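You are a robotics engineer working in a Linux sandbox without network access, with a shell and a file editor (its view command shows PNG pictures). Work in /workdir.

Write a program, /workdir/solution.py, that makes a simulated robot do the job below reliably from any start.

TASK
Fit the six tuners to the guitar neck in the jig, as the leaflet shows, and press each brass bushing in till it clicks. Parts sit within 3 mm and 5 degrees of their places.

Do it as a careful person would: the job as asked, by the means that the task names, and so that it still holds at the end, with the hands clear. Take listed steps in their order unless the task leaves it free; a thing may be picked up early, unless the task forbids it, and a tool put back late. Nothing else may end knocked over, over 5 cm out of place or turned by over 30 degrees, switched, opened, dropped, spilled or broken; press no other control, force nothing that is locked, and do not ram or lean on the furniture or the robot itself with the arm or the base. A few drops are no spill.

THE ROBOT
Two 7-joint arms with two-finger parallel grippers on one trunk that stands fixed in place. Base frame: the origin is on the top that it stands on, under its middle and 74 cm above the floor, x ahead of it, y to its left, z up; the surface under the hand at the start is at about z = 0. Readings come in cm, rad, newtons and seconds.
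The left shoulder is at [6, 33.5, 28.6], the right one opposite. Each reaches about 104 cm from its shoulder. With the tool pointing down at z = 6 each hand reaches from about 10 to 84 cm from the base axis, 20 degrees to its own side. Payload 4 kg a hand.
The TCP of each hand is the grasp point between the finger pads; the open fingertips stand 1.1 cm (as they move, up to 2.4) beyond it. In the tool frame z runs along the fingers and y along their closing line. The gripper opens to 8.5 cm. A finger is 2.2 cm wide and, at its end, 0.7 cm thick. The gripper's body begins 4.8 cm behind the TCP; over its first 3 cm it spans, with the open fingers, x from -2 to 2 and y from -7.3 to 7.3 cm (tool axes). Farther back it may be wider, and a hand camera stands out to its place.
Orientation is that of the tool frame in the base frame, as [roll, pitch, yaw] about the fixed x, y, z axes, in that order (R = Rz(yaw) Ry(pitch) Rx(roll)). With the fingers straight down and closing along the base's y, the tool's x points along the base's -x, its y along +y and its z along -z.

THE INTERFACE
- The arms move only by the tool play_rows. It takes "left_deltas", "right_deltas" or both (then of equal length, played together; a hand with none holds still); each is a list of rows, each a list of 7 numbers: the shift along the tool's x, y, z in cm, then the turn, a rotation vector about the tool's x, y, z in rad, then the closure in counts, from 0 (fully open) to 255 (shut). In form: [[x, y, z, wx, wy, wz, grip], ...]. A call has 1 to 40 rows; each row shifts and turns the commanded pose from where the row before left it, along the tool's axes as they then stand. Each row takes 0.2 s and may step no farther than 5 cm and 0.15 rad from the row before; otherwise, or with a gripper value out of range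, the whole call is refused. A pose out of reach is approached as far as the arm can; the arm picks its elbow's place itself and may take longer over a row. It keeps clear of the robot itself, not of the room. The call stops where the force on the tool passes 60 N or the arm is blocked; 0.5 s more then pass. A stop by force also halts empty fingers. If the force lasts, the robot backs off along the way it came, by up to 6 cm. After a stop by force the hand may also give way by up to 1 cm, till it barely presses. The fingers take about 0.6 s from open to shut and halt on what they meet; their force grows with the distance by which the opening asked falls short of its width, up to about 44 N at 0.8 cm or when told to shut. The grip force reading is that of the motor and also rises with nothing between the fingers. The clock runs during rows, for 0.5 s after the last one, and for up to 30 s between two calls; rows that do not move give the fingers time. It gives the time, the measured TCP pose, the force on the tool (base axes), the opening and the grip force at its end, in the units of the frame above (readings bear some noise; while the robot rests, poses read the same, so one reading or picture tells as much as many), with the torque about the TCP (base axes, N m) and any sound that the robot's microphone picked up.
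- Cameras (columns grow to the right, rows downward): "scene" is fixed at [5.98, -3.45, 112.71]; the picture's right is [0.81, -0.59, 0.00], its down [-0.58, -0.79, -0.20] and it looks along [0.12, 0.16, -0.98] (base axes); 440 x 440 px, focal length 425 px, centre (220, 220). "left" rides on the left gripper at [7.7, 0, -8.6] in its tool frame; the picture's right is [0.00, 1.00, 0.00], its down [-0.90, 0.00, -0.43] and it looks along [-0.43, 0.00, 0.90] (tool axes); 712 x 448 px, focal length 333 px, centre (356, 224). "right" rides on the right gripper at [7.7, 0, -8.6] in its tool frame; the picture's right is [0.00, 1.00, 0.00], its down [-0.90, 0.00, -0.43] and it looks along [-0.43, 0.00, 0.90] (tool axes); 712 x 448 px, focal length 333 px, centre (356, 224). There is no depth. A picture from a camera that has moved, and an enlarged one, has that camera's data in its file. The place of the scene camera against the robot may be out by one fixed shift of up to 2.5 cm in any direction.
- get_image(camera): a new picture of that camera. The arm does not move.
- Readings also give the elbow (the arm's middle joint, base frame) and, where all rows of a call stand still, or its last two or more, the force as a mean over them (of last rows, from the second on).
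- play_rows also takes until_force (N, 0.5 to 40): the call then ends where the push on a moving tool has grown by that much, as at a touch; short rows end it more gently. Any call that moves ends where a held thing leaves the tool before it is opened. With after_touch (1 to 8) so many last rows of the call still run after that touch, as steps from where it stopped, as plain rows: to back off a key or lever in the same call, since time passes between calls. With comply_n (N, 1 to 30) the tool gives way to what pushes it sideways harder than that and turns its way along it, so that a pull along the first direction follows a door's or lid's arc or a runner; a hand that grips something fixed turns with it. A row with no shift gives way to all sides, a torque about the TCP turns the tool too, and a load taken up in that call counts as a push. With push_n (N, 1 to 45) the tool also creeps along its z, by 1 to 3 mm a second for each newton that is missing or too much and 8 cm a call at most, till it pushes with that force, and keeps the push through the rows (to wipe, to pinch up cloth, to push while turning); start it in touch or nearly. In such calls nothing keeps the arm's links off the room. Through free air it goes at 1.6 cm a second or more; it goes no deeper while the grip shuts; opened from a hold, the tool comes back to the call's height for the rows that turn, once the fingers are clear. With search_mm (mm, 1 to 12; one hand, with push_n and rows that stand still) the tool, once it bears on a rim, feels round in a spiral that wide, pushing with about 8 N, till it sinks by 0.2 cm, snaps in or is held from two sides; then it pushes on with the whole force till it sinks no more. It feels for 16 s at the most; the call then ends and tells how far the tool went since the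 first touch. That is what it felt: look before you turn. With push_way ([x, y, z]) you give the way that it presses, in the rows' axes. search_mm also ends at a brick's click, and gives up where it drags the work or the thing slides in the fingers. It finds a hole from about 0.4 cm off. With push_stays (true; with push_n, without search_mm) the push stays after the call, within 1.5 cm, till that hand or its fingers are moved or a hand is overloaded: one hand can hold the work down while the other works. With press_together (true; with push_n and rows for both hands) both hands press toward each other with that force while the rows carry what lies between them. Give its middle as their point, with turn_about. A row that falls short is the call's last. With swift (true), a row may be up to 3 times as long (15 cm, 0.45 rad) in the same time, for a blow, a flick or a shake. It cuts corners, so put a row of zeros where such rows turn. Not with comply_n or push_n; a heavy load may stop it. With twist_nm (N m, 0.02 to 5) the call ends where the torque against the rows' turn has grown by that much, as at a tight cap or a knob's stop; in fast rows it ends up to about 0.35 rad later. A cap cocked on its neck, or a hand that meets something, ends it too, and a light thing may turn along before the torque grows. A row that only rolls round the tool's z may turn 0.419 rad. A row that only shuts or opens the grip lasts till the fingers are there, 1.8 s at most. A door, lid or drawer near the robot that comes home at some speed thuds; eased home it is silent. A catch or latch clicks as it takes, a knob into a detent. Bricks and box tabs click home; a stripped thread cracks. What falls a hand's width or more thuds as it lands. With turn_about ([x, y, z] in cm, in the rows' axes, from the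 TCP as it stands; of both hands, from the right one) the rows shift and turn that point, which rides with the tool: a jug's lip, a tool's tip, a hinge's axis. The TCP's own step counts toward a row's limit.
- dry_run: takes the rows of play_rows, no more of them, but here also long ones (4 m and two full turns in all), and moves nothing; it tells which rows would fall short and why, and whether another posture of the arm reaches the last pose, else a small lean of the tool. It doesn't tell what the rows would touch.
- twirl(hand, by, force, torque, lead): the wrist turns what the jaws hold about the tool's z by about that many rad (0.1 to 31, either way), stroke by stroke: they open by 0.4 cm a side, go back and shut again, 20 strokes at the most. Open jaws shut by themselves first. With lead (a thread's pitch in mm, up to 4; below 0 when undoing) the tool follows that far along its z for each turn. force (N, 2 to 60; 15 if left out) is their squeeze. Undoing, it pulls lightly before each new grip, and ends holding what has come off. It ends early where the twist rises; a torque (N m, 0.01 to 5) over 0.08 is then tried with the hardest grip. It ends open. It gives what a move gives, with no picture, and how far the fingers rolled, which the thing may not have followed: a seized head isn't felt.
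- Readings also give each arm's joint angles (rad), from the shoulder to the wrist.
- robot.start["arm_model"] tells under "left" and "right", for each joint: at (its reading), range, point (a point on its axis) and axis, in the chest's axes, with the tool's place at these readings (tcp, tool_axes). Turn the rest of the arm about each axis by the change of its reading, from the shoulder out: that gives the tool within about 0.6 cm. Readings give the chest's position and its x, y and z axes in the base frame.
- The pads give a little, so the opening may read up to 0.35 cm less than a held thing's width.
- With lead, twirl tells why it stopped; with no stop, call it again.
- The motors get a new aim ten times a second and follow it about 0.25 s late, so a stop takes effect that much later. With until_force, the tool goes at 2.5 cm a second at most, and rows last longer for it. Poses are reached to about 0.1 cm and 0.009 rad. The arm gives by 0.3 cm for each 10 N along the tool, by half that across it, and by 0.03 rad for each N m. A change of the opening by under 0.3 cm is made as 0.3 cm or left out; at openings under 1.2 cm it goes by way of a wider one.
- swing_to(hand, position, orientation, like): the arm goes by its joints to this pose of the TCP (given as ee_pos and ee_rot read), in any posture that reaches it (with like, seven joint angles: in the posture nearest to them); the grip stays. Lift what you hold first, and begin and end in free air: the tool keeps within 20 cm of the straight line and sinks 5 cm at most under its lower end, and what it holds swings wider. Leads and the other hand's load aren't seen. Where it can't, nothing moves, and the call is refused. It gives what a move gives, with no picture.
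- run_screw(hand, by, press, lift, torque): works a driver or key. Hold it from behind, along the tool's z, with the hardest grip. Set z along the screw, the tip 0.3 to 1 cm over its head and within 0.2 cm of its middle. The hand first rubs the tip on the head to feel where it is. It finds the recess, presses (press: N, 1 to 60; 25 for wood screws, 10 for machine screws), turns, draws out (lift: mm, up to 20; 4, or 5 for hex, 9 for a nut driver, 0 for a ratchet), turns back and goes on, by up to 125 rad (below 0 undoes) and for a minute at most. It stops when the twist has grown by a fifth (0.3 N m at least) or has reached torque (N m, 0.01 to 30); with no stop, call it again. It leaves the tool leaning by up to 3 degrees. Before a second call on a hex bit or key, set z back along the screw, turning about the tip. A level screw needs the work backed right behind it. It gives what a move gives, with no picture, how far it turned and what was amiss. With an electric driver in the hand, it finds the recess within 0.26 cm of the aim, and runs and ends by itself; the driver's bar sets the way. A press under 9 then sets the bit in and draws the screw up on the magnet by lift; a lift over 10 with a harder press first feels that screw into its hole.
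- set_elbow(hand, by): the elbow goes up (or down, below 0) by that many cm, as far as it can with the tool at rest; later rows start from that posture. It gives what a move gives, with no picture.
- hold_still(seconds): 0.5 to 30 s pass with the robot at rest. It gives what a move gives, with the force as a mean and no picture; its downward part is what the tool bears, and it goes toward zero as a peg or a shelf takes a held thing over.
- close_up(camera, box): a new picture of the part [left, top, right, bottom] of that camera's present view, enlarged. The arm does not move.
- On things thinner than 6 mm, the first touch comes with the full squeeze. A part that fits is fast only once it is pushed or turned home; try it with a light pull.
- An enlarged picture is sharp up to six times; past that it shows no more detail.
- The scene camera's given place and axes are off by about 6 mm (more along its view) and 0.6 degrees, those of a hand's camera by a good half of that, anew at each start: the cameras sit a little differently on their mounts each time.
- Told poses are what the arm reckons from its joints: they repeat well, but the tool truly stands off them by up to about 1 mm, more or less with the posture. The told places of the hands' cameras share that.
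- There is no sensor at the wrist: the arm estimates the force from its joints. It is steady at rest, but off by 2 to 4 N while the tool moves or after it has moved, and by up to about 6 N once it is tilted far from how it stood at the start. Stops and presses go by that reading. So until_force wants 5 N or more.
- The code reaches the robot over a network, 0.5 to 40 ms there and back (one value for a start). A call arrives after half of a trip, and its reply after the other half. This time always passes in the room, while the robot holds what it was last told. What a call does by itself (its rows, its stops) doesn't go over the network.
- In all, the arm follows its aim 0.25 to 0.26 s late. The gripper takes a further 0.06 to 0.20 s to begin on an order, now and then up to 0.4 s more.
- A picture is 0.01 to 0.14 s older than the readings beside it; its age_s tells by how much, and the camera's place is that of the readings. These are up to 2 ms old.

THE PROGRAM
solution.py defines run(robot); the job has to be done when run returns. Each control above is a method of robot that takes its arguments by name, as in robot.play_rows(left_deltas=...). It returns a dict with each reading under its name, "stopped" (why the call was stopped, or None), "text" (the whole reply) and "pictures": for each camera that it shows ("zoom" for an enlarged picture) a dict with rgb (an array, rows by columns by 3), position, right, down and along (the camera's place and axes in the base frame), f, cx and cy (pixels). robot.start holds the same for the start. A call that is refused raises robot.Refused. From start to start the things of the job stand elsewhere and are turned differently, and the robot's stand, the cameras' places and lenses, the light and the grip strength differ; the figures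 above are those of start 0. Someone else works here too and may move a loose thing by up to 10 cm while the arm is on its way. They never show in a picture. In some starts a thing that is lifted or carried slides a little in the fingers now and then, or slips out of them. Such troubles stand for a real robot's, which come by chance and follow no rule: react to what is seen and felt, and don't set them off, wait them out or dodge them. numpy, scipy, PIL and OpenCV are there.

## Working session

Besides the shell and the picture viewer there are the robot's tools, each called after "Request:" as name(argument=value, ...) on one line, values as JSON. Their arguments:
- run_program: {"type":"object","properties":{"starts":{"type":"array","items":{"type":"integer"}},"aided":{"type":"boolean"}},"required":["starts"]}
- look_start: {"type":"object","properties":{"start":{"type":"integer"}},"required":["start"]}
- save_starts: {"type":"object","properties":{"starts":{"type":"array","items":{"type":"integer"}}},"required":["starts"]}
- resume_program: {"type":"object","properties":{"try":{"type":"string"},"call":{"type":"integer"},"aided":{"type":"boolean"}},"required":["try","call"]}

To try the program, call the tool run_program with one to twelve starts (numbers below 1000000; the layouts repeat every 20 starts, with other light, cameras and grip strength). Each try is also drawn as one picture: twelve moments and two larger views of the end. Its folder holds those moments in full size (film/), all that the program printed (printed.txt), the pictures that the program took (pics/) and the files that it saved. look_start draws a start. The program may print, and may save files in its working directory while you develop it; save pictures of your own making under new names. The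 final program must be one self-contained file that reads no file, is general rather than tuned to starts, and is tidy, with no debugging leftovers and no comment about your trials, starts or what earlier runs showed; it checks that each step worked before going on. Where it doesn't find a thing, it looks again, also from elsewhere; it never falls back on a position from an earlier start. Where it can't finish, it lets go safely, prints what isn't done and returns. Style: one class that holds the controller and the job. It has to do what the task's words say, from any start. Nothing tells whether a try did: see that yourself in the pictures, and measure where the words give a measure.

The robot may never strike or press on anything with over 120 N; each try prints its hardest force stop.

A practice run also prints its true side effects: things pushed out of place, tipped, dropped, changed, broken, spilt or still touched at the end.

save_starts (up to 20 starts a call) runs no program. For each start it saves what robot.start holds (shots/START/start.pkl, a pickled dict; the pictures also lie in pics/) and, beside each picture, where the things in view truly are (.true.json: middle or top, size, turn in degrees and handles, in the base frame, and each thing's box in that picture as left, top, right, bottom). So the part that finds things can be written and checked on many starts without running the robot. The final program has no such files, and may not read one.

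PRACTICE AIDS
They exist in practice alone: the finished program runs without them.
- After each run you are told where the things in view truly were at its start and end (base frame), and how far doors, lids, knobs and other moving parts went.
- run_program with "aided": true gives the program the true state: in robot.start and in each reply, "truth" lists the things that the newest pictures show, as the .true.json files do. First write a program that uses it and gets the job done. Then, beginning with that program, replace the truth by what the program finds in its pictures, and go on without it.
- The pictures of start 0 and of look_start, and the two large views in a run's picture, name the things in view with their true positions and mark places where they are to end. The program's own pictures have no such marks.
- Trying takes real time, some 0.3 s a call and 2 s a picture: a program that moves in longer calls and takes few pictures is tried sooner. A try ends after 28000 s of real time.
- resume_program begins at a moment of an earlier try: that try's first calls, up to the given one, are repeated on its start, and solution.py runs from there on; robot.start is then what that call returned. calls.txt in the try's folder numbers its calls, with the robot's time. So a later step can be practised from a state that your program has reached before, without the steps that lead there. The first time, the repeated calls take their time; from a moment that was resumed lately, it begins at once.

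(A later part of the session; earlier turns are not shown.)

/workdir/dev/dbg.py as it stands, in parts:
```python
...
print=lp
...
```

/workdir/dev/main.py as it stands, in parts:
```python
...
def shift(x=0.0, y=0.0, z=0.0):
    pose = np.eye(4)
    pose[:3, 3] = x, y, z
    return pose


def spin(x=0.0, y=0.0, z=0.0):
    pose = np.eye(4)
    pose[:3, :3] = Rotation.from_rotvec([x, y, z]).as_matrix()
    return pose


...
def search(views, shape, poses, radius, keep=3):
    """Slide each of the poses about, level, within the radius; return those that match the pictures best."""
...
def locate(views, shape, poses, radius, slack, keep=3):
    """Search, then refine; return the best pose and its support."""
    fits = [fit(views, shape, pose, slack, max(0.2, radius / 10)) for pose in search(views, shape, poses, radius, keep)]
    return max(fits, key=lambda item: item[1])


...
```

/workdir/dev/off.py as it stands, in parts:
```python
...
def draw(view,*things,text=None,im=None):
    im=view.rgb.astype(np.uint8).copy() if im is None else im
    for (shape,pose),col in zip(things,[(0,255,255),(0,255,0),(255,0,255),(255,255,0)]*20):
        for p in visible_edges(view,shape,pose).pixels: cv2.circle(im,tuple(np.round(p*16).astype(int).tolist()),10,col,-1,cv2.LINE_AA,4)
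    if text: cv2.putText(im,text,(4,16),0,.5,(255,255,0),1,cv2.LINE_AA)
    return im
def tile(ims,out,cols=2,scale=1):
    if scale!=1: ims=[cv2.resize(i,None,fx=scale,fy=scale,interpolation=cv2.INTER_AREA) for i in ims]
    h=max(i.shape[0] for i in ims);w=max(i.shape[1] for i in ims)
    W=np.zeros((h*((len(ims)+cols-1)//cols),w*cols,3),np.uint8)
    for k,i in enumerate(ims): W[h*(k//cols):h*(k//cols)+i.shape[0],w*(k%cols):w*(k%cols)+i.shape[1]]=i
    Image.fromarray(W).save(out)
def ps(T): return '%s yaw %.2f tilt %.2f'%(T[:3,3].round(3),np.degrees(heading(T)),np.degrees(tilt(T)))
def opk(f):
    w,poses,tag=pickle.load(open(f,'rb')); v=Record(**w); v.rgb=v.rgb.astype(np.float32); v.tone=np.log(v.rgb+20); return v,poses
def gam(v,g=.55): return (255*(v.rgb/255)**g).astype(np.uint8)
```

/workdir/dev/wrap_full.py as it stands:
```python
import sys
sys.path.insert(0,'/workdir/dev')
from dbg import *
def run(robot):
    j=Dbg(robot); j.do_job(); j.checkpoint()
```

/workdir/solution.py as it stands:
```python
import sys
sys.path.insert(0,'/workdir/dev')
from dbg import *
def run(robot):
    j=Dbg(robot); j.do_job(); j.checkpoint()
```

```bash
cd /workdir; cat dev/parts/65_neck.py dev/parts/70_job.py; cat dev/dbg.py dev/off.py dev/st.py dev/sumlog.py dev/ed.py
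```

```text
    # ------------------------------------------------------------ the neck

    def plan_neck(self, neck):
        """Choose how to hold the neck near its balance point, so that it can be brought beside the jig and onto it."""
        room = self.room_blocks(without=neck)
        beside = shift(*11 * self.bench()[:2, 0], 8) @ self.jig
        best = None
        for hand, along, yaw, lean in product(HANDS, (0, 2, -2, 4, -4), (0, np.pi), (0, 0.25, -0.25, 0.5, -0.5)):
            grip = shift(NECK_BALANCE + along, 0, 0.8 + abs(lean)) @ pointing_down(yaw, lean) @ shift(z=-fingertip(4.8))
            cost = 0.3 * abs(along) + 2 * slant_cost(grip) + 4 * (hand == self.nest_hand())
            if best and cost > best.cost or way_in(neck.pose @ grip, 6.6, room)[0] > 0.5:
                continue
            blocks, balls = room + self.robot_blocks(hand, self.parking(OTHER[hand])), hand_balls(6.6)
            start = self.best_posture(hand, [neck.pose @ grip @ shift(z=-HOVER), neck.pose @ grip], balls, blocks)
            goals = [beside @ grip, *(shift(z=z) @ self.jig @ grip for z in (8, NECK_SEAT))]
            end = start and self.best_posture(hand, goals, balls, blocks, near=start[1])
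            if end and (not best or cost + start[0] + end[0] < best.cost):
                best = Record(cost=cost + start[0] + end[0], hand=hand, grip=grip, start=start[1], end=end[1])
        return best

    def nest_hand(self):
        return min(HANDS, key=lambda hand: np.linalg.norm(self.arms[hand].joints[1] - carry(self.jig, (25, 0, 0))))

    def take_neck(self, neck, plan):
        hand = plan.hand
        print("plan neck", ps(neck.pose), hand, round(plan.cost, 2), ps(plan.grip @ spin(y=np.pi)), "t", round(self.reading["t"]))  #D
        self.park(OTHER[hand])
        self.set_opening(hand, 6.6)
        self.travel(hand, plan.start)
        for height in (3, 0):
            view = self.look(hand)
            pose, support = settle_neck(view, neck.pose)
            self.note("neck", view, (NECK.shape, pose), support=support)  #D
            if support < 0.5 or distance(pose @ plan.grip, neck.pose @ plan.grip) > 1:
                self.forget(neck)
                raise Setback("the neck is not where it was")
            neck.pose = pose
            if self.glide(hand, pose @ plan.grip @ shift(z=-height), 1.0, until_force=10):
                raise Setback("the fingers do not get round the neck")
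        self.set_opening(hand, 0)
        self.rest(hand, 3)
        print("  grip", self.opening(hand), self.reading[hand + "_contact_force"], self.reading[hand + "_torque"])  #D
        if not 4.2 < self.opening(hand) < 5.4:
            self.set_opening(hand, 6.6)
            raise Setback("the grip on the neck failed")
        self.hold(neck, hand, (plan.start, neck.pose))
        self.glide(hand, shift(z=5) @ self.aimed[hand], 0.7)
        self.rest(hand, 3)  #D
        print("  lifted", self.opening(hand), self.reading[hand + "_contact_force"], self.reading[hand + "_torque"], ps(self.tool(hand) @ neck.in_hand))  #D

    def watch_jig(self, watcher):
        """Bring the camera over the nest and check the tuners; return the jig's pose as that camera has it."""
        self.set_opening(watcher, FULL_OPENING)
        for yaws in ((0, np.pi), (0.4, -0.4, 2.75, -2.75), (0.8, -0.8, 2.35, -2.35, 1.57, -1.57)):
            try:
                self.look_from(watcher, carry(self.jig, (-3, 0, 7)), 26, yaws=yaws)
                break
            except Setback:
                if self.held is None or len(yaws) > 4:
                    raise
        things = [(part.kind.shape, part.pose) for part in self.known(TUNER)]
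        wide, close = self.look(watcher), self.look(watcher, carry(self.jig, NEST_CORNERS), 2.5)
        nest, support = fit([covered_by(close, *things)], NEST_SHAPE, self.jig, (0.3, 0.05, 0.002, 0.02), 0.3)
        board, backing = fit([wide], JIG_SHAPE, nest, (0.05, 0.02, 0.001, 0.01), 0.3)
        self.note("jig", wide, (NEST_SHAPE, nest), (JIG_SHAPE, board), support=backing)  #D
        if support < 0.35:
            raise Setback("the jig is not seen clearly")
        jig = shift(*nest[:3, 3]) @ spin(z=heading(board if backing > 0.4 else nest))
        seated = [self.confirm(close, part, part.seat, jig @ part.seat.pose) for part in self.known(TUNER)]
        if not all(seated):
            raise Setback("a tuner has left its pocket")
        return jig

    def watch_neck(self, watcher, pose):
        """Where the neck is that should be near the pose."""
        views = [self.look(watcher), self.look(watcher, carry(pose, HEAD_SHAPE.edges[:, :3]), 2)]
        fits = [fit(views, NECK.shape, pose, (0.5, 0.3, 0.02, 0.02), 0.6)]
        if fits[0][1] < 0.55:
            dips = [pose @ shift(NECK_BALANCE) @ spin(y=dip) @ shift(-NECK_BALANCE) for dip in np.linspace(-0.12, 0.12, 7)]
            fits.append(locate(views, NECK.shape, dips, 3, (0.5, 0.5, 0.03, 0.02)))
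        pose, support = max(fits, key=lambda item: item[1])
        self.note("wide", views[0], (NECK.shape, pose), support=support)  #D
        if support < 0.45:
            raise Setback("the neck is not seen clearly")
        head = carry(pose, (0, 0, HEAD_TOP))
        return shift(*head) @ spin(z=heading(pose)) @ spin(y=-np.arcsin(pose[2, 0])) @ shift(z=-HEAD_TOP)

    def line_up(self, neck, watcher, goal):
        """Move the held neck to the goal, and correct it till the watching camera finds it there."""
        for _ in range(5):
            self.glide(neck.hand, goal @ inverse(neck.in_hand), 1.2)
            self.rest(neck.hand, 3)
            pose = self.watch_neck(watcher, self.tool(neck.hand) @ neck.in_hand)
            neck.in_hand = inverse(self.tool(neck.hand)) @ pose
            head, heel = carry(inverse(goal) @ pose, [(0, 0, 0), (HEEL, 0, 0)])
            print("   head", head.round(2), "heel", heel.round(2))  #D
            if np.linalg.norm(head[:2]) < 0.1 and abs(head[2]) < 0.3 and abs(heel[1]) < 0.15 and abs(heel[2]) < 0.6:
                return

    def seat_neck(self, seat):
        """Lower the neck over the posts, while the other hand's camera watches its head."""
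        if not self.known(NECK):
            return self.look_round(NECK, thorough=True)
        neck, = self.known(NECK)
        plan = self.plan_neck(neck)
        if not plan:
            raise Setback("there is no way to take the neck")
        holder, watcher = plan.hand, OTHER[plan.hand]
        self.take_neck(neck, plan)
        self.travel(holder, plan.end)
        jig = self.watch_jig(watcher)
        self.glide(holder, shift(z=8) @ jig @ inverse(neck.in_hand), 1.2)
        for sway in (0, 0, 1, -1, 2, -2):
            goal = jig @ seat.pose @ spin(z=0.003 * sway)
            self.line_up(neck, watcher, shift(z=3.8) @ goal)
            self.glide(holder, shift(z=2.9) @ goal @ inverse(neck.in_hand), 0.4)
            self.glide(holder, shift(z=-0.8) @ goal @ inverse(neck.in_hand), 0.15, until_force=9)
            height = (self.tool(holder) @ neck.in_hand - goal)[2, 3]
            print("   down", sway, ps(inverse(goal) @ self.tool(holder) @ neck.in_hand))  #D
            if height < 0.45:
                break
            self.glide(holder, shift(z=3.8 - height) @ self.aimed[holder], 0.5)
        else:
            raise Setback("the neck does not go down over the posts")
        self.let_go(spread=1.6)
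        neck.pose = self.watch_neck(watcher, goal)
        head, heel = carry(inverse(jig @ seat.pose) @ neck.pose, [(0, 0, 0), (HEEL, 0, 0)])
        print("   final head", head.round(2), "heel", heel.round(2))  #D
        if np.linalg.norm(head[:2]) > 0.25 or head[2] > 0.3 or abs(heel[1]) > 0.6 or heel[2] > 0.8:
            raise Setback("the neck does not lie flat in the jig")
        self.occupy(seat, neck)

    # ------------------------------------------------------------- the job

    def list_seats(self):
        """The places to fill, in the leaflet's order."""
        near = -np.sign(self.jig[:2, 1] @ self.jig[:2, 3])
        rows = [(f"{row} row, place {k + 1}", shift(x, side * y) @ spin(z=-side * np.pi / 2))
                for row, side in (("near", near), ("far", -near)) for k, (x, y) in enumerate(POSTS)]
        steps = ((TUNER, shift(POCKET_MIDDLE, 0, NEST_FLOOR), rows), (NECK, shift(z=NECK_SEAT), [("on the jig", np.eye(4))]),
                 (BUSHING, shift(z=NECK_SEAT + HEAD_TOP - BARREL), rows))
        self.seats = [Record(kind=kind, name=name, pose=pose @ offset, part=None, done=False, attempts=0)
                      for kind, offset, places in steps for name, pose in places]

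    def attempt(self, step, *arguments):
        """Run a step and return whether it went through; after a setback, come clear."""
        try:
            step(*arguments)
            return True
        except (Setback, self.robot.Refused) as reason:
            print(f"Setback: {reason}.")
            print("     at", self.reading["t"])  #D
        with suppress(Setback, self.robot.Refused):
            self.recover()
        return False

    def recover(self):
        """Lift the hands off the work, and put back what is held."""
        for hand in HANDS:
            self.come_out(hand)
        if self.held is not None:
            self.park(OTHER[self.held.hand])
            self.set_down(*self.held.home)

    def prepare(self):
        """Find the jig, learn how the cameras sit and look the bench over; return whether that worked."""
        steps = (self.find_jig,), (self.calibrate, "left"), (self.calibrate, "right"), (self.list_seats,), (self.survey,)
        return all(any(self.attempt(*step) for _ in range(3)) for step in steps)

    def advance(self, seat):
        """Make one attempt at what the seat still needs."""
        if self.held is not None:
            self.recover()
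        elif self.clue is not None and len(self.known(seat.kind)) < seat.kind.count:
            self.look_round(seat.kind, thorough=False)
        elif seat.kind is NECK:
            self.seat_neck(seat)
        elif seat.part is None:
            self.fill(seat)
        else:
            self.revisit(seat)

    def assemble(self):
        while True:
            seat = next((seat for seat in self.seats if not seat.done), None)
            if seat is None or seat.attempts == 20:
                return
            seat.attempts += 1
            self.checkpoint()  #D
            self.attempt(self.advance, seat)

    def put_away(self):
        """Lower what is still held till it rests on something, and let it go."""
        if self.held is not None:
            hand = self.held.hand
            self.glide(hand, shift(z=-self.tool(hand)[2, 3]) @ self.aimed[hand], 0.5, until_force=6)
            self.let_go()

    def do_job(self):
        if self.prepare():
            self.assemble()
        self.attempt(self.put_away)
        for hand in HANDS:
            self.attempt(self.park, hand)
        missing = [f"{seat.kind.name} ({seat.name})" for seat in self.seats if not seat.done]
        if self.seats and not missing:
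            print("The job is done.")
        else:
            print("Not done:", ", ".join(missing) or "the whole job")


def run(robot):
    TunerFitter(robot).do_job()
import sys,pickle,time,json,glob
sys.path.insert(0,'/workdir/dev')
import builtins
LOG=open('log.txt','a',1)
_p=builtins.print
def lp(*a,**k):
    _p(*a,file=LOG)
    if a and isinstance(a[0],str) and a[0].startswith(('Setback','Not','The job','REFUSED','state','!')): _p(*a)
import main
from main import *
main.print=lp
print=lp
np.set_printoptions(precision=3,suppress=True,linewidth=170)
def ps(T): return '%s y%.1f t%.1f'%(T[:3,3].round(2),np.degrees(heading(T)),np.degrees(tilt(T)))
main.ps=ps
class Dbg(TunerFitter):
    n=0
    def note(self,tag,v,*things,support=0):
        im=v.rgb.astype(np.uint8).copy()
        for (shape,pose),col in zip(things,[(0,255,255),(0,255,0),(255,0,255),(255,255,0)]*20):
            for p in visible_edges(v,shape,pose).pixels: cv2.circle(im,tuple(np.round(p*16).astype(int).tolist()),10,col,-1,cv2.LINE_AA,4)
        cv2.putText(im,'%d %s %.2f'%(self.n,tag,support),(4,16),0,.55,(255,255,0),1,cv2.LINE_AA)
        cv2.imwrite('o%03d.jpg'%self.n,im[...,::-1],[1,92]); w=dict(vars(v)); w['rgb']=v.rgb.astype(np.uint8); del w['tone']
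        pickle.dump((w,[p for _,p in things],tag),open('o%03d.pk'%self.n,'wb'))
        print(' ',self.n,tag,' | '.join(ps(p) for _,p in things),round(support,2)); self.n+=1
    def save_state(self,name):
        d={k:v for k,v in vars(self).items() if k not in('robot','reading')}
        pickle.dump(d,open(name+'.state','wb')); print('  state',name,'t',self.reading['t'])
    def checkpoint(self): self.save_state('t%04d'%self.reading['t'])
    @classmethod
    def load(cls,robot,f):
        j=cls.__new__(cls); vars(j).update(pickle.load(open(f,'rb'))); j.robot=robot
        for p in j.parts+j.seats: p.kind={k.name:k for k in (TUNER,BUSHING,NECK)}[p.kind.name]
        j.reading=robot.start
        if 'left_ee_pos' not in j.reading: j.command('hold_still',seconds=.5)
        return j
    verbose=False
    def command(self,control,**a):
        try: return super().command(control,**a)
        finally:
            t=self.reading['text']
            if self.verbose: print('   >>',control,{k:v for k,v in a.items() if 'deltas' not in k},[l for l in t.split('\n') if not l.startswith(('right_','left_j','left_el','chest','left_ee_rot'))])
            else:
                extra=[l for l in t.split('\n') if l.startswith('heard') or l.startswith('stopped') and 'as was asked' not in l]
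                if extra: print('   >>',control,extra)
"""offline helpers"""
import sys,json,pickle,glob,os
sys.path.insert(0,'/workdir/dev')
import numpy as np, cv2
from PIL import Image
np.set_printoptions(precision=3,suppress=True,linewidth=170)
ns={}
for f in sorted(glob.glob('/workdir/dev/parts/[123]*.py')):
    if 'class' not in os.path.basename(f): exec(compile(open(f).read(),f,'exec'),globals())
def tool_of(pic):
    T=shift(*pic['position']); T[:3,:3]=Rotation.from_matrix(np.column_stack([pic[k] for k in ('right','down','along')])).as_matrix()
    M=shift(*CAMERA_IN_TOOL)@spin(y=-CAMERA_PITCH)@spin(z=np.pi/2)
    return T@inverse(M)
def vpk(f,mount=np.zeros(6),opening=8.52):
    pic=pickle.load(open(f,'rb'))[0]; return make_view(pic,mount,tool_of(pic),opening)
def rawpic(f):
    f=f.rsplit('.',1)[0]; pic={k:(np.array(v) if isinstance(v,list) else v) for k,v in json.load(open(f+'.json')).items()}; pic['rgb']=np.array(Image.open(f+'.png').convert('RGB')); return pic
def vpng(f,mount=np.zeros(6),opening=8.52):
    pic=rawpic(f); return make_view(pic,mount,tool_of(pic),opening)
def draw(view,*things,text=None,im=None):
    im=view.rgb.astype(np.uint8).copy() if im is None else im
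    for (shape,pose),col in zip(things,[(0,255,255),(0,255,0),(255,0,255),(255,255,0)]*20):
        for p in visible_edges(view,shape,pose).pixels: cv2.circle(im,tuple(np.round(p*16).astype(int).tolist()),10,col,-1,cv2.LINE_AA,4)
    if text: cv2.putText(im,text,(4,16),0,.5,(255,255,0),1,cv2.LINE_AA)
    return im
def tile(ims,out,cols=2,scale=1):
    if scale!=1: ims=[cv2.resize(i,None,fx=scale,fy=scale,interpolation=cv2.INTER_AREA) for i in ims]
    h=max(i.shape[0] for i in ims);w=max(i.shape[1] for i in ims)
    W=np.zeros((h*((len(ims)+cols-1)//cols),w*cols,3),np.uint8)
    for k,i in enumerate(ims): W[h*(k//cols):h*(k//cols)+i.shape[0],w*(k%cols):w*(k%cols)+i.shape[1]]=i
    Image.fromarray(W).save(out)
def ps(T): return '%s yaw %.2f tilt %.2f'%(T[:3,3].round(3),np.degrees(heading(T)),np.degrees(tilt(T)))
def opk(f):
    w,poses,tag=pickle.load(open(f,'rb')); v=Record(**w); v.rgb=v.rgb.astype(np.float32); v.tone=np.log(v.rgb+20); return v,poses
def gam(v,g=.55): return (255*(v.rgb/255)**g).astype(np.uint8)
import sys,pickle,time,glob
sys.path.insert(0,'/workdir/dev')
import main
from main import *
np.set_printoptions(precision=2,suppress=True,linewidth=170)
def ps(T): return '%s y%.1f t%.1f'%(T[:3,3].round(2),np.degrees(heading(T)),np.degrees(tilt(T)))
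main.ps=ps
def load(f,start=0):
    j=TunerFitter.__new__(TunerFitter); vars(j).update(pickle.load(open(f,'rb'))); j.robot=None
    for p in j.parts+j.seats: p.kind={k.name:k for k in (TUNER,BUSHING,NECK)}[p.kind.name]
    for a,b in zip(j.fixtures,fixtures()): a.blocks=b.blocks
    j.reading=dict(pickle.load(open(f'/workdir/shots/{start%20}/start.pkl','rb')))
    for h in HANDS: j.reading[h+'_joint angles']=j.parking(h)
    return j
import sys,re,glob
for r in sys.argv[1:]:
  for d in sorted(glob.glob('/workdir/runs/'+r+'*')):
    L=open(d+'/log.txt').read().split('\n'); out=[]; 
    for l in L:
        if l.startswith('plan'):
            m=re.search(r'tight (\S+) (\S+)',l); out.append(' '+l.split()[1][0].upper()+('!' if m and float(m[1])>.5 else ''))
        elif l.startswith('   down'): out.append('.')
        elif l.startswith('  set down'): out.append('s')
        elif l.startswith('   push'): out.append('p')
        elif l.startswith('Setback'): out.append('<'+('slip' if 'slipped' in l else 'X')+'>')
    print(d.split('/')[-1],''.join(out))

def sub(p,a,b):
    p='/workdir/dev/parts/'+p; s=open(p).read(); assert s.count(a)==1,(p,a,s.count(a)); open(p,'w').write(s.replace(a,b))
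def cut(p,a,b,new=''):
    p='/workdir/dev/parts/'+p; s=open(p).read(); assert s.count(a)==1,(p,a,s.count(a)); i=s.index(a); j=s.index(b,i) if b else len(s); open(p,'w').write(s[:i]+new+s[j:])
```

```bash
cd /workdir; cat > dev/final.py <<'E'
"""Build the standalone solution.py from dev/parts."""
import glob,re,sys
out=[]
for f in sorted(glob.glob('/workdir/dev/parts/*.py')):
    for l in open(f).read().split('\n')[:-1]:
        m=re.match(r'(\s*).*#D ?(.*)$',l)
        if m:
            if m[2]: out.append(m[1]+m[2])
        else: out.append(l)
s='\n'.join(out)+'\n'
assert not re.search(r'\bps\(|self\.note\(|checkpoint',s)
compile(s,'s','exec')
open(sys.argv[1] if len(sys.argv)>1 else '/workdir/solution.py','w').write(s)
print(len(out),'lines; longest',max(map(len,out)))
E
python3 dev/final.py /tmp/sol_test.py; ls runs | tail -12; ls runs/031_start5 | head -100 | tr '\n' ' '; sed -n 1,400p runs/031_start5/log.txt | grep -n -i -E "slip|examine|Setback" | head -60
```

```text
1699 lines; longest 133
025_start0
026_start0
027_start0
027_start2
028_start0
029_start0
030_start0
030_start5
031_start0
031_start11
031_start16
031_start5
calls.txt film film.png log.txt o000.jpg o000.pk o001.jpg o001.pk o002.jpg o002.pk o003.jpg o003.pk o004.jpg o004.pk o005.jpg o005.pk o006.jpg o006.pk o007.jpg o007.pk o008.jpg o008.pk o009.jpg o009.pk o010.jpg o010.pk o011.jpg o011.pk o012.jpg o012.pk o013.jpg o013.pk o014.jpg o014.pk o015.jpg o015.pk o016.jpg o016.pk o017.jpg o017.pk o018.jpg o018.pk o019.jpg o019.pk o020.jpg o020.pk o021.jpg o021.pk o022.jpg o022.pk o023.jpg o023.pk o024.jpg o024.pk o025.jpg o025.pk o026.jpg o026.pk o027.jpg o027.pk o028.jpg o028.pk o029.jpg o029.pk o030.jpg o030.pk o031.jpg o031.pk o032.jpg o032.pk o033.jpg o033.pk o034.jpg o034.pk o035.jpg o035.pk o036.jpg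 o036.pk o037.jpg o037.pk o038.jpg o038.pk o039.jpg o039.pk o040.jpg o040.pk o041.jpg o041.pk o042.jpg o042.pk o043.jpg o043.pk o044.jpg o044.pk o045.jpg o045.pk o046.jpg o046.pk o047.jpg o047.pk 4:  0 examine [49.95 20.57  0.94] y-120.5 t90.0 0.25
5:  1 examine [47.45 20.4   0.  ] y-150.9 t0.1 0.27
6:  2 examine [47.45 20.44  0.  ] y-19.1 t0.2 0.65
7:  3 examine [ 46.32 -36.62   3.68] y-53.4 t137.1 0.24
8:  4 examine [ 74.29 -14.92   0.31] y129.1 t72.3 0.33
12:  5 examine [28.62 11.07 -0.  ] y-96.6 t0.0 0.66
13:  6 examine [ 26.   -15.04  -0.  ] y0.0 t0.0 0.73
14:  7 examine [ 29.73 -33.17  -0.  ] y0.0 t0.0 0.79
19:  8 examine [21.92 16.93 -0.  ] y79.8 t0.1 0.79
20:  9 examine [12.97  7.06  0.  ] y-111.2 t0.1 0.69
21:  10 examine [27.94 22.87 -0.  ] y56.8 t0.2 0.81
26:  11 examine [ 11.13 -14.61   0.  ] y97.6 t0.0 0.67
27:  12 examine [ 14.3 -22.4  -0. ] y-0.0 t0.0 0.76
28:  13 examine [ 19.63 -28.47  -0.  ] y0.0 t0.0 0.75
29:  14 examine [ 23.28 -18.24  -0.  ] y0.0 t0.0 0.76
30:  15 examine [ 44.43 -35.42   0.8 ] y-0.0 t0.0 0.86
33:  16 examine [ 11.08 -14.61   0.  ] y97.6 t0.1 0.72
46:  22 examine [28.56 11.24 -0.  ] y-96.5 t0.1 0.69
59:  28 examine [13.15  7.2  -0.  ] y-111.5 t0.2 0.69
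75:  34 examine [22.06 17.08 -0.  ] y80.1 t0.1 0.8
79:Setback: the tuner slipped out of the fingers.
82:  36 examine [23.12 20.55  3.15] y76.1 t141.1 0.27
83:  37 examine [28.34 -9.89  3.64] y43.8 t90.0 0.26
84:  38 examine [26.42 20.04 -0.  ] y2.3 t0.1 0.25
85:  39 examine [49.96 20.56  0.94] y-120.6 t90.0 0.24
86:  40 examine [47.43 20.41  0.  ] y-151.3 t0.0 0.26
87:  41 examine [ 46.3  -36.87   2.75] y-54.6 t133.5 0.24
88:  42 examine [36.05 -0.34  1.4 ] y-47.9 t0.1 0.25
89:  43 examine [ 76.61 -18.37   0.94] y136.8 t90.0 0.28
90:  44 examine [-1.89 -1.76  0.  ] y-178.5 t0.0 0.39
91:  45 examine [-4.08 -1.81  0.94] y-179.7 t90.0 0.36
94:  46 examine [28.12 23.09 -0.  ] y56.8 t0.1 0.84
107:  52 examine [47.3  20.61  0.  ] y-18.7 t0.2 0.83
111:  54 examine [15.04  9.31 -0.  ] y89.6 t0.1 0.77
113:  55 examine [22.38 20.8   3.15] y89.7 t141.0 0.24
114:  56 examine [36.79 -0.41  1.4 ] y-45.7 t0.0 0.21
115:  57 examine [35.08 -3.67  0.94] y-133.2 t90.0 0.3
116:  58 examine [38.53  3.78  4.35] y-43.3 t141.0 0.16
117:  59 examine [20.43 18.19  3.15] y-174.7 t141.0 0.24
118:  60 examine [-3.9   3.35  0.94] y-180.0 t90.1 0.46
121:  61 examine [15.03  9.36 -0.  ] y89.8 t0.1 0.77
133:Setback: there is no way to take the tuner.
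136:Setback: there is no way to take the tuner.
139:Setback: there is no way to take the tuner.
142:Setback: there is no way to take the tuner.
145:Setback: there is no way to take the tuner.
148:Setback: there is no way to take the tuner.
151:Setback: there is no way to take the tuner.
154:Setback: there is no way to take the tuner.
157:Setback: there is no way to take the tuner.
160:Setback: there is no way to take the tuner.
163:Setback: there is no way to take the tuner.
166:Setback: there is no way to take the tuner.
169:Setback: there is no way to take the tuner.
172:Setback: there is no way to take the tuner.
175:Setback: there is no way to take the tuner.
178:Setback: there is no way to take the tuner.
181:Setback: there is no way to take the tuner.
184:Setback: there is no way to take the tuner.
187:Setback: there is no way to take the tuner.
```

```bash
cd /workdir; cat > /tmp/a.py <<'E'
from off import *
ims=[]
for n in (36,38,55,59):
    v,p=opk(f'/workdir/runs/031_start5/o{n:03d}.pk'); ims.append(gam(v)); print(v.eye, v.f)
tile(ims,'/tmp/a.png',2,.9)
E
cd dev; python3 /tmp/a.py 2>&1 | tail -5 || true; PYTHONPATH=/workdir/dev python3 /tmp/a.py
```

```text
Traceback (most recent call last):
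  File "/tmp/a.py", line 1, in <module>
    from off import *
ModuleNotFoundError: No module named 'off'Traceback (most recent call last):
  File "/tmp/a.py", line 1, in <module>
    from off import *
  File "/workdir/dev/off.py", line 4, in <module>
    import numpy as np, cv2
ModuleNotFoundError: No module named 'cv2'
```

View /tmp/a.png

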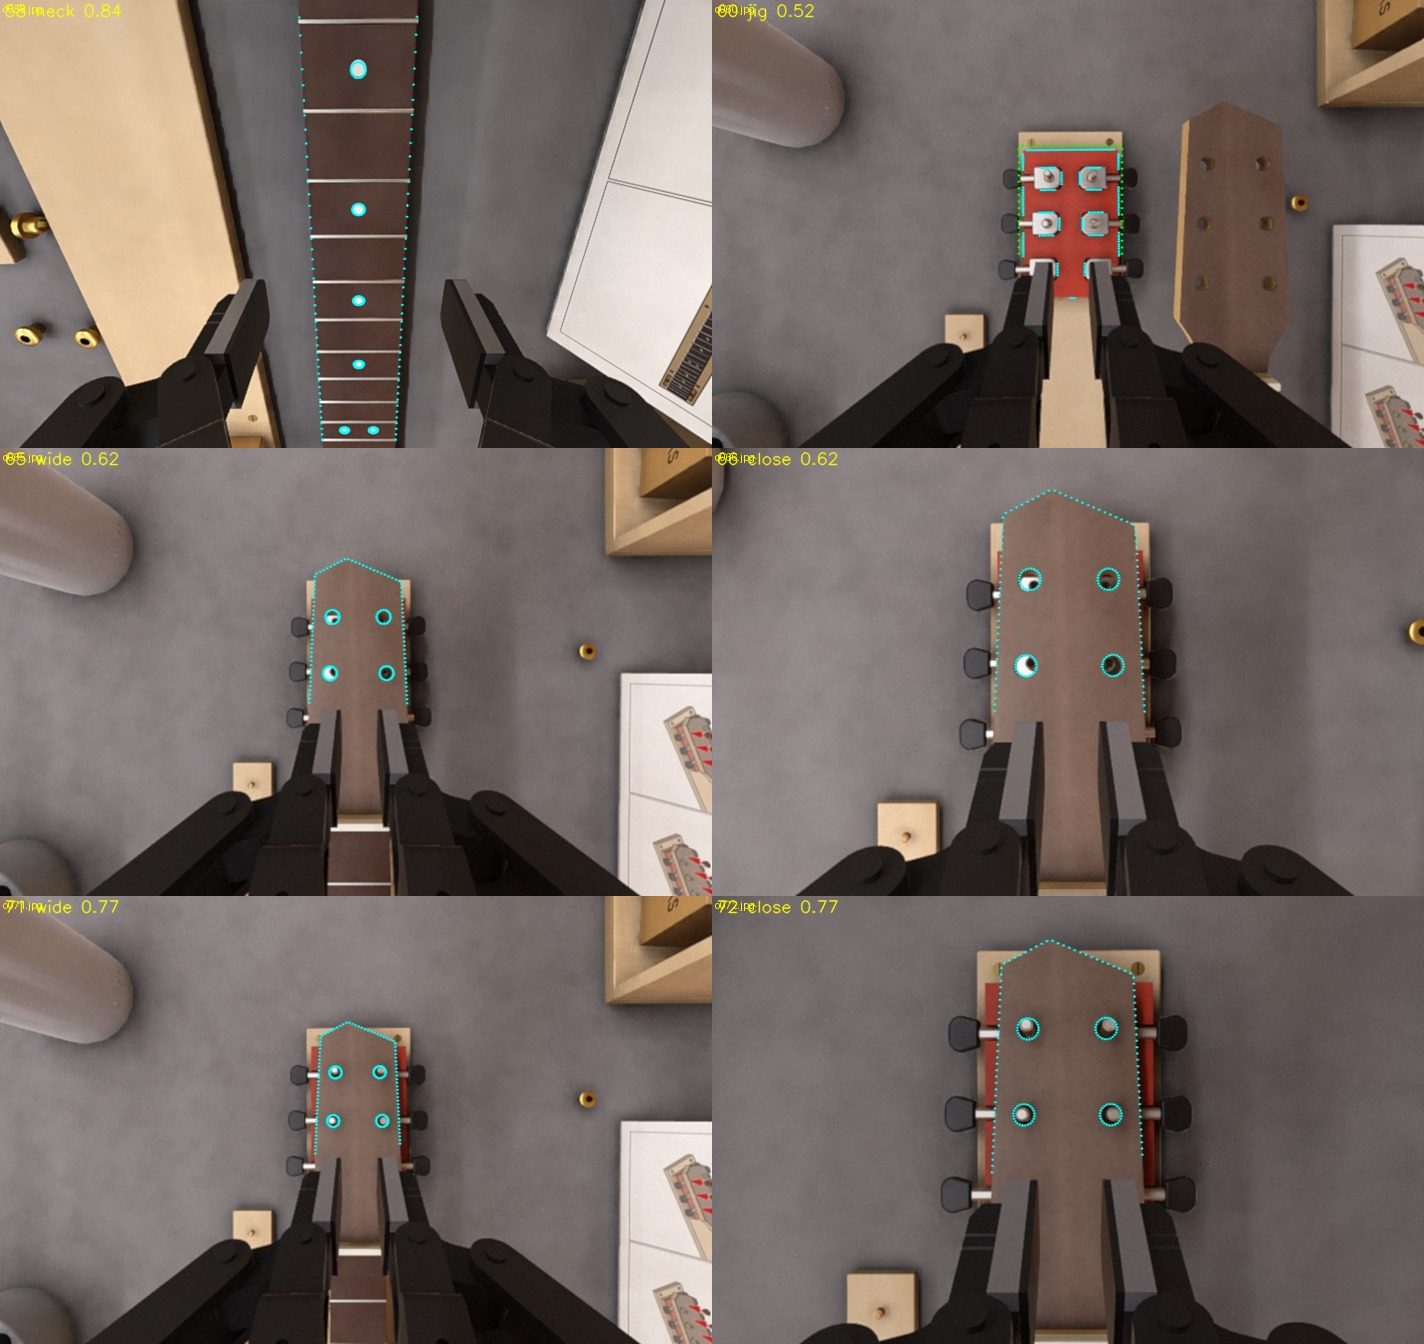

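```bash
cd /workdir; echo $PYTHONPATH; cat > /usr/local/bin/pd 2>/dev/null <<'E' || echo nowrite
#!/bin/sh
PYTHONPATH=$PYTHONPATH:/workdir/dev exec python3 "$@"
E
cat > /workdir/dev/pd <<'E'
#!/bin/sh
PYTHONPATH=$PYTHONPATH:/workdir/dev exec python3 "$@"
E
chmod +x dev/pd; rm -f /usr/local/bin/pd 2>/dev/null; dev/pd /tmp/a.py
```

```text
nowrite
[21.94  14.066 30.067] 1392.4
[ 8.876  1.711 41.468] 2000.3
[15.18   7.81  29.781] 1512.0
[31.858  3.502 41.241] 1998.2bash: /usr/local/bin/pd: No such file or directory
```

View /tmp/a.png

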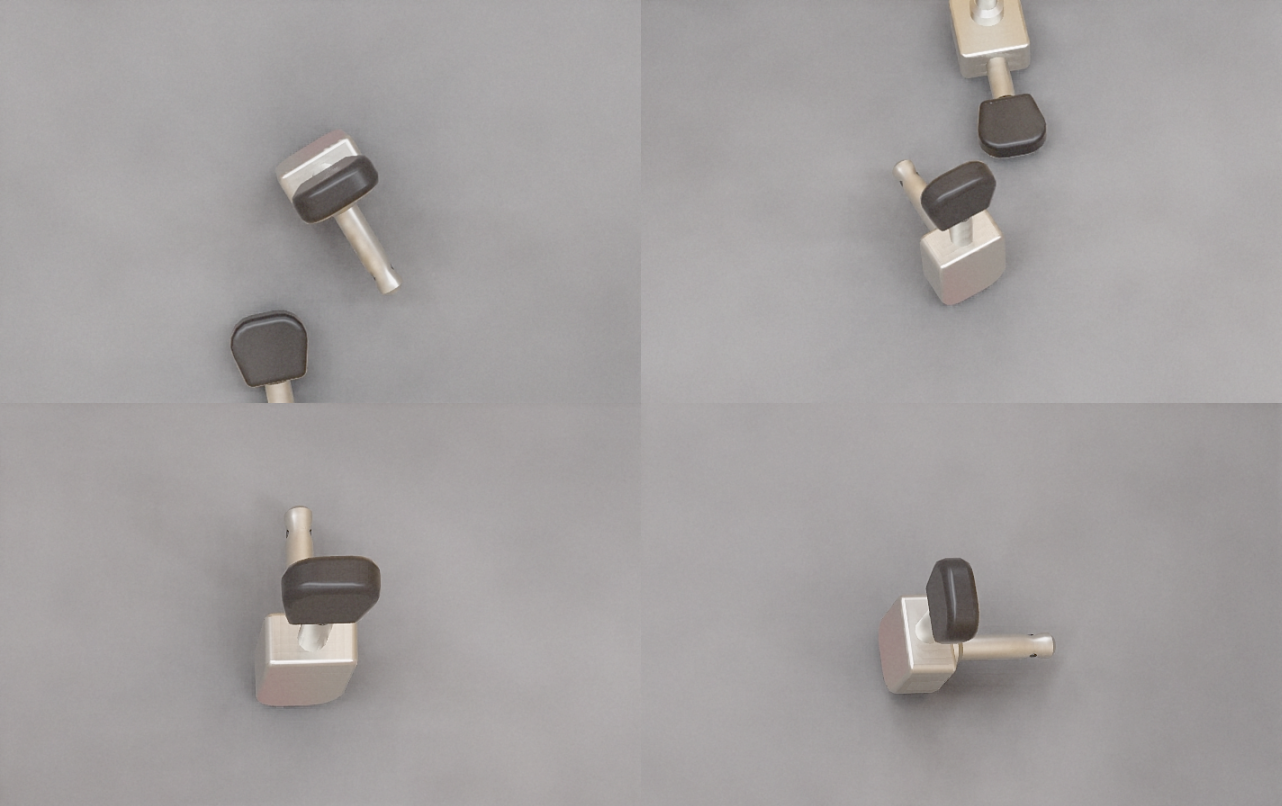

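```bash
cd /workdir; cat > /tmp/a.py <<'E'
from off import *
vs=[opk(f'/workdir/runs/031_start5/o{n:03d}.pk')[0] for n in (36,38,55,59)]
for a,z in ((90,.99),(104.5,1.21)):
    poses=[shift(22.5,19.4,z)@spin(z=y)@spin(y=np.radians(a)) for y in np.radians(np.arange(0,360,10))]
    p,s=locate(vs,TUNER.shape,poses,2.0,(1,.3,.3,.3),5)
    print(a,ps(p),s, p[2,:3])
    if a>90: tile([draw(v,(TUNER.shape,p),im=gam(v)) for v in vs],'/tmp/a.png',2,.9)
# stable rests of the hull
from scipy.spatial import ConvexHull
pts=TUNER.shape.edges[:,:3]
h=ConvexHull(pts)
eq=h.equations.round(2); area={}
for e,s in zip(eq,h.simplices):
    a=np.linalg.norm(np.cross(*(pts[s[1:]]-pts[s[0]])))/2; area[tuple(e.round(1))]=area.get(tuple(e.round(1)),0)+a
for k,a in sorted(area.items(),key=lambda x:-x[1])[:20]: print(k,round(a,2))
E
dev/pd /tmp/a.py
```

```text
90 [22.394 17.592  0.936] yaw -75.04 tilt 90.28 0.5181712103238229 [-1.    -0.003 -0.005]
104.5 [22.385 17.734  1.273] yaw -117.74 tilt 106.38 0.22802682403065472 [-0.958  0.046 -0.282]
(np.float64(-0.0), np.float64(0.0), np.float64(-1.0), np.float64(0.0)) 4.0
(np.float64(-0.1), np.float64(-0.0), np.float64(-1.0), np.float64(-0.1)) 3.87
(np.float64(-0.0), np.float64(-1.0), np.float64(0.2), np.float64(-1.2)) 3.33
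(np.float64(-0.0), np.float64(1.0), np.float64(0.2), np.float64(-1.2)) 3.33
(np.float64(-0.0), np.float64(1.0), np.float64(0.2), np.float64(-1.1)) 1.95
(np.float64(0.0), np.float64(-1.0), np.float64(0.2), np.float64(-1.1)) 1.95
(np.float64(-0.0), np.float64(1.0), np.float64(0.0), np.float64(-1.0)) 1.78
(np.float64(-0.0), np.float64(-1.0), np.float64(0.0), np.float64(-1.0)) 1.78
(np.float64(0.0), np.float64(1.0), np.float64(0.0), np.float64(-0.9)) 1.48
(np.float64(-0.0), np.float64(-1.0), np.float64(-0.0), np.float64(-0.9)) 1.48
(np.float64(-0.6), np.float64(-0.0), np.float64(0.8), np.float64(-3.1)) 1.18
(np.float64(1.0), np.float64(-0.0), np.float64(0.2), np.float64(-1.2)) 0.67
(np.float64(-0.6), np.float64(-0.1), np.float64(0.8), np.float64(-3.1)) 0.61
(np.float64(-0.6), np.float64(0.1), np.float64(0.8), np.float64(-3.1)) 0.61
(np.float64(-0.5), np.float64(0.4), np.float64(0.7), np.float64(-3.0)) 0.55
(np.float64(-0.5), np.float64(-0.4), np.float64(0.7), np.float64(-3.0)) 0.55
(np.float64(1.0), np.float64(0.0), np.float64(-0.0), np.float64(-1.0)) 0.53
(np.float64(-0.4), np.float64(0.7), np.float64(0.6), np.float64(-2.4)) 0.36
(np.float64(-0.4), np.float64(-0.7), np.float64(0.6), np.float64(-2.4)) 0.36
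(np.float64(-0.6), np.float64(0.2), np.float64(0.8), np.float64(-3.1)) 0.31
```

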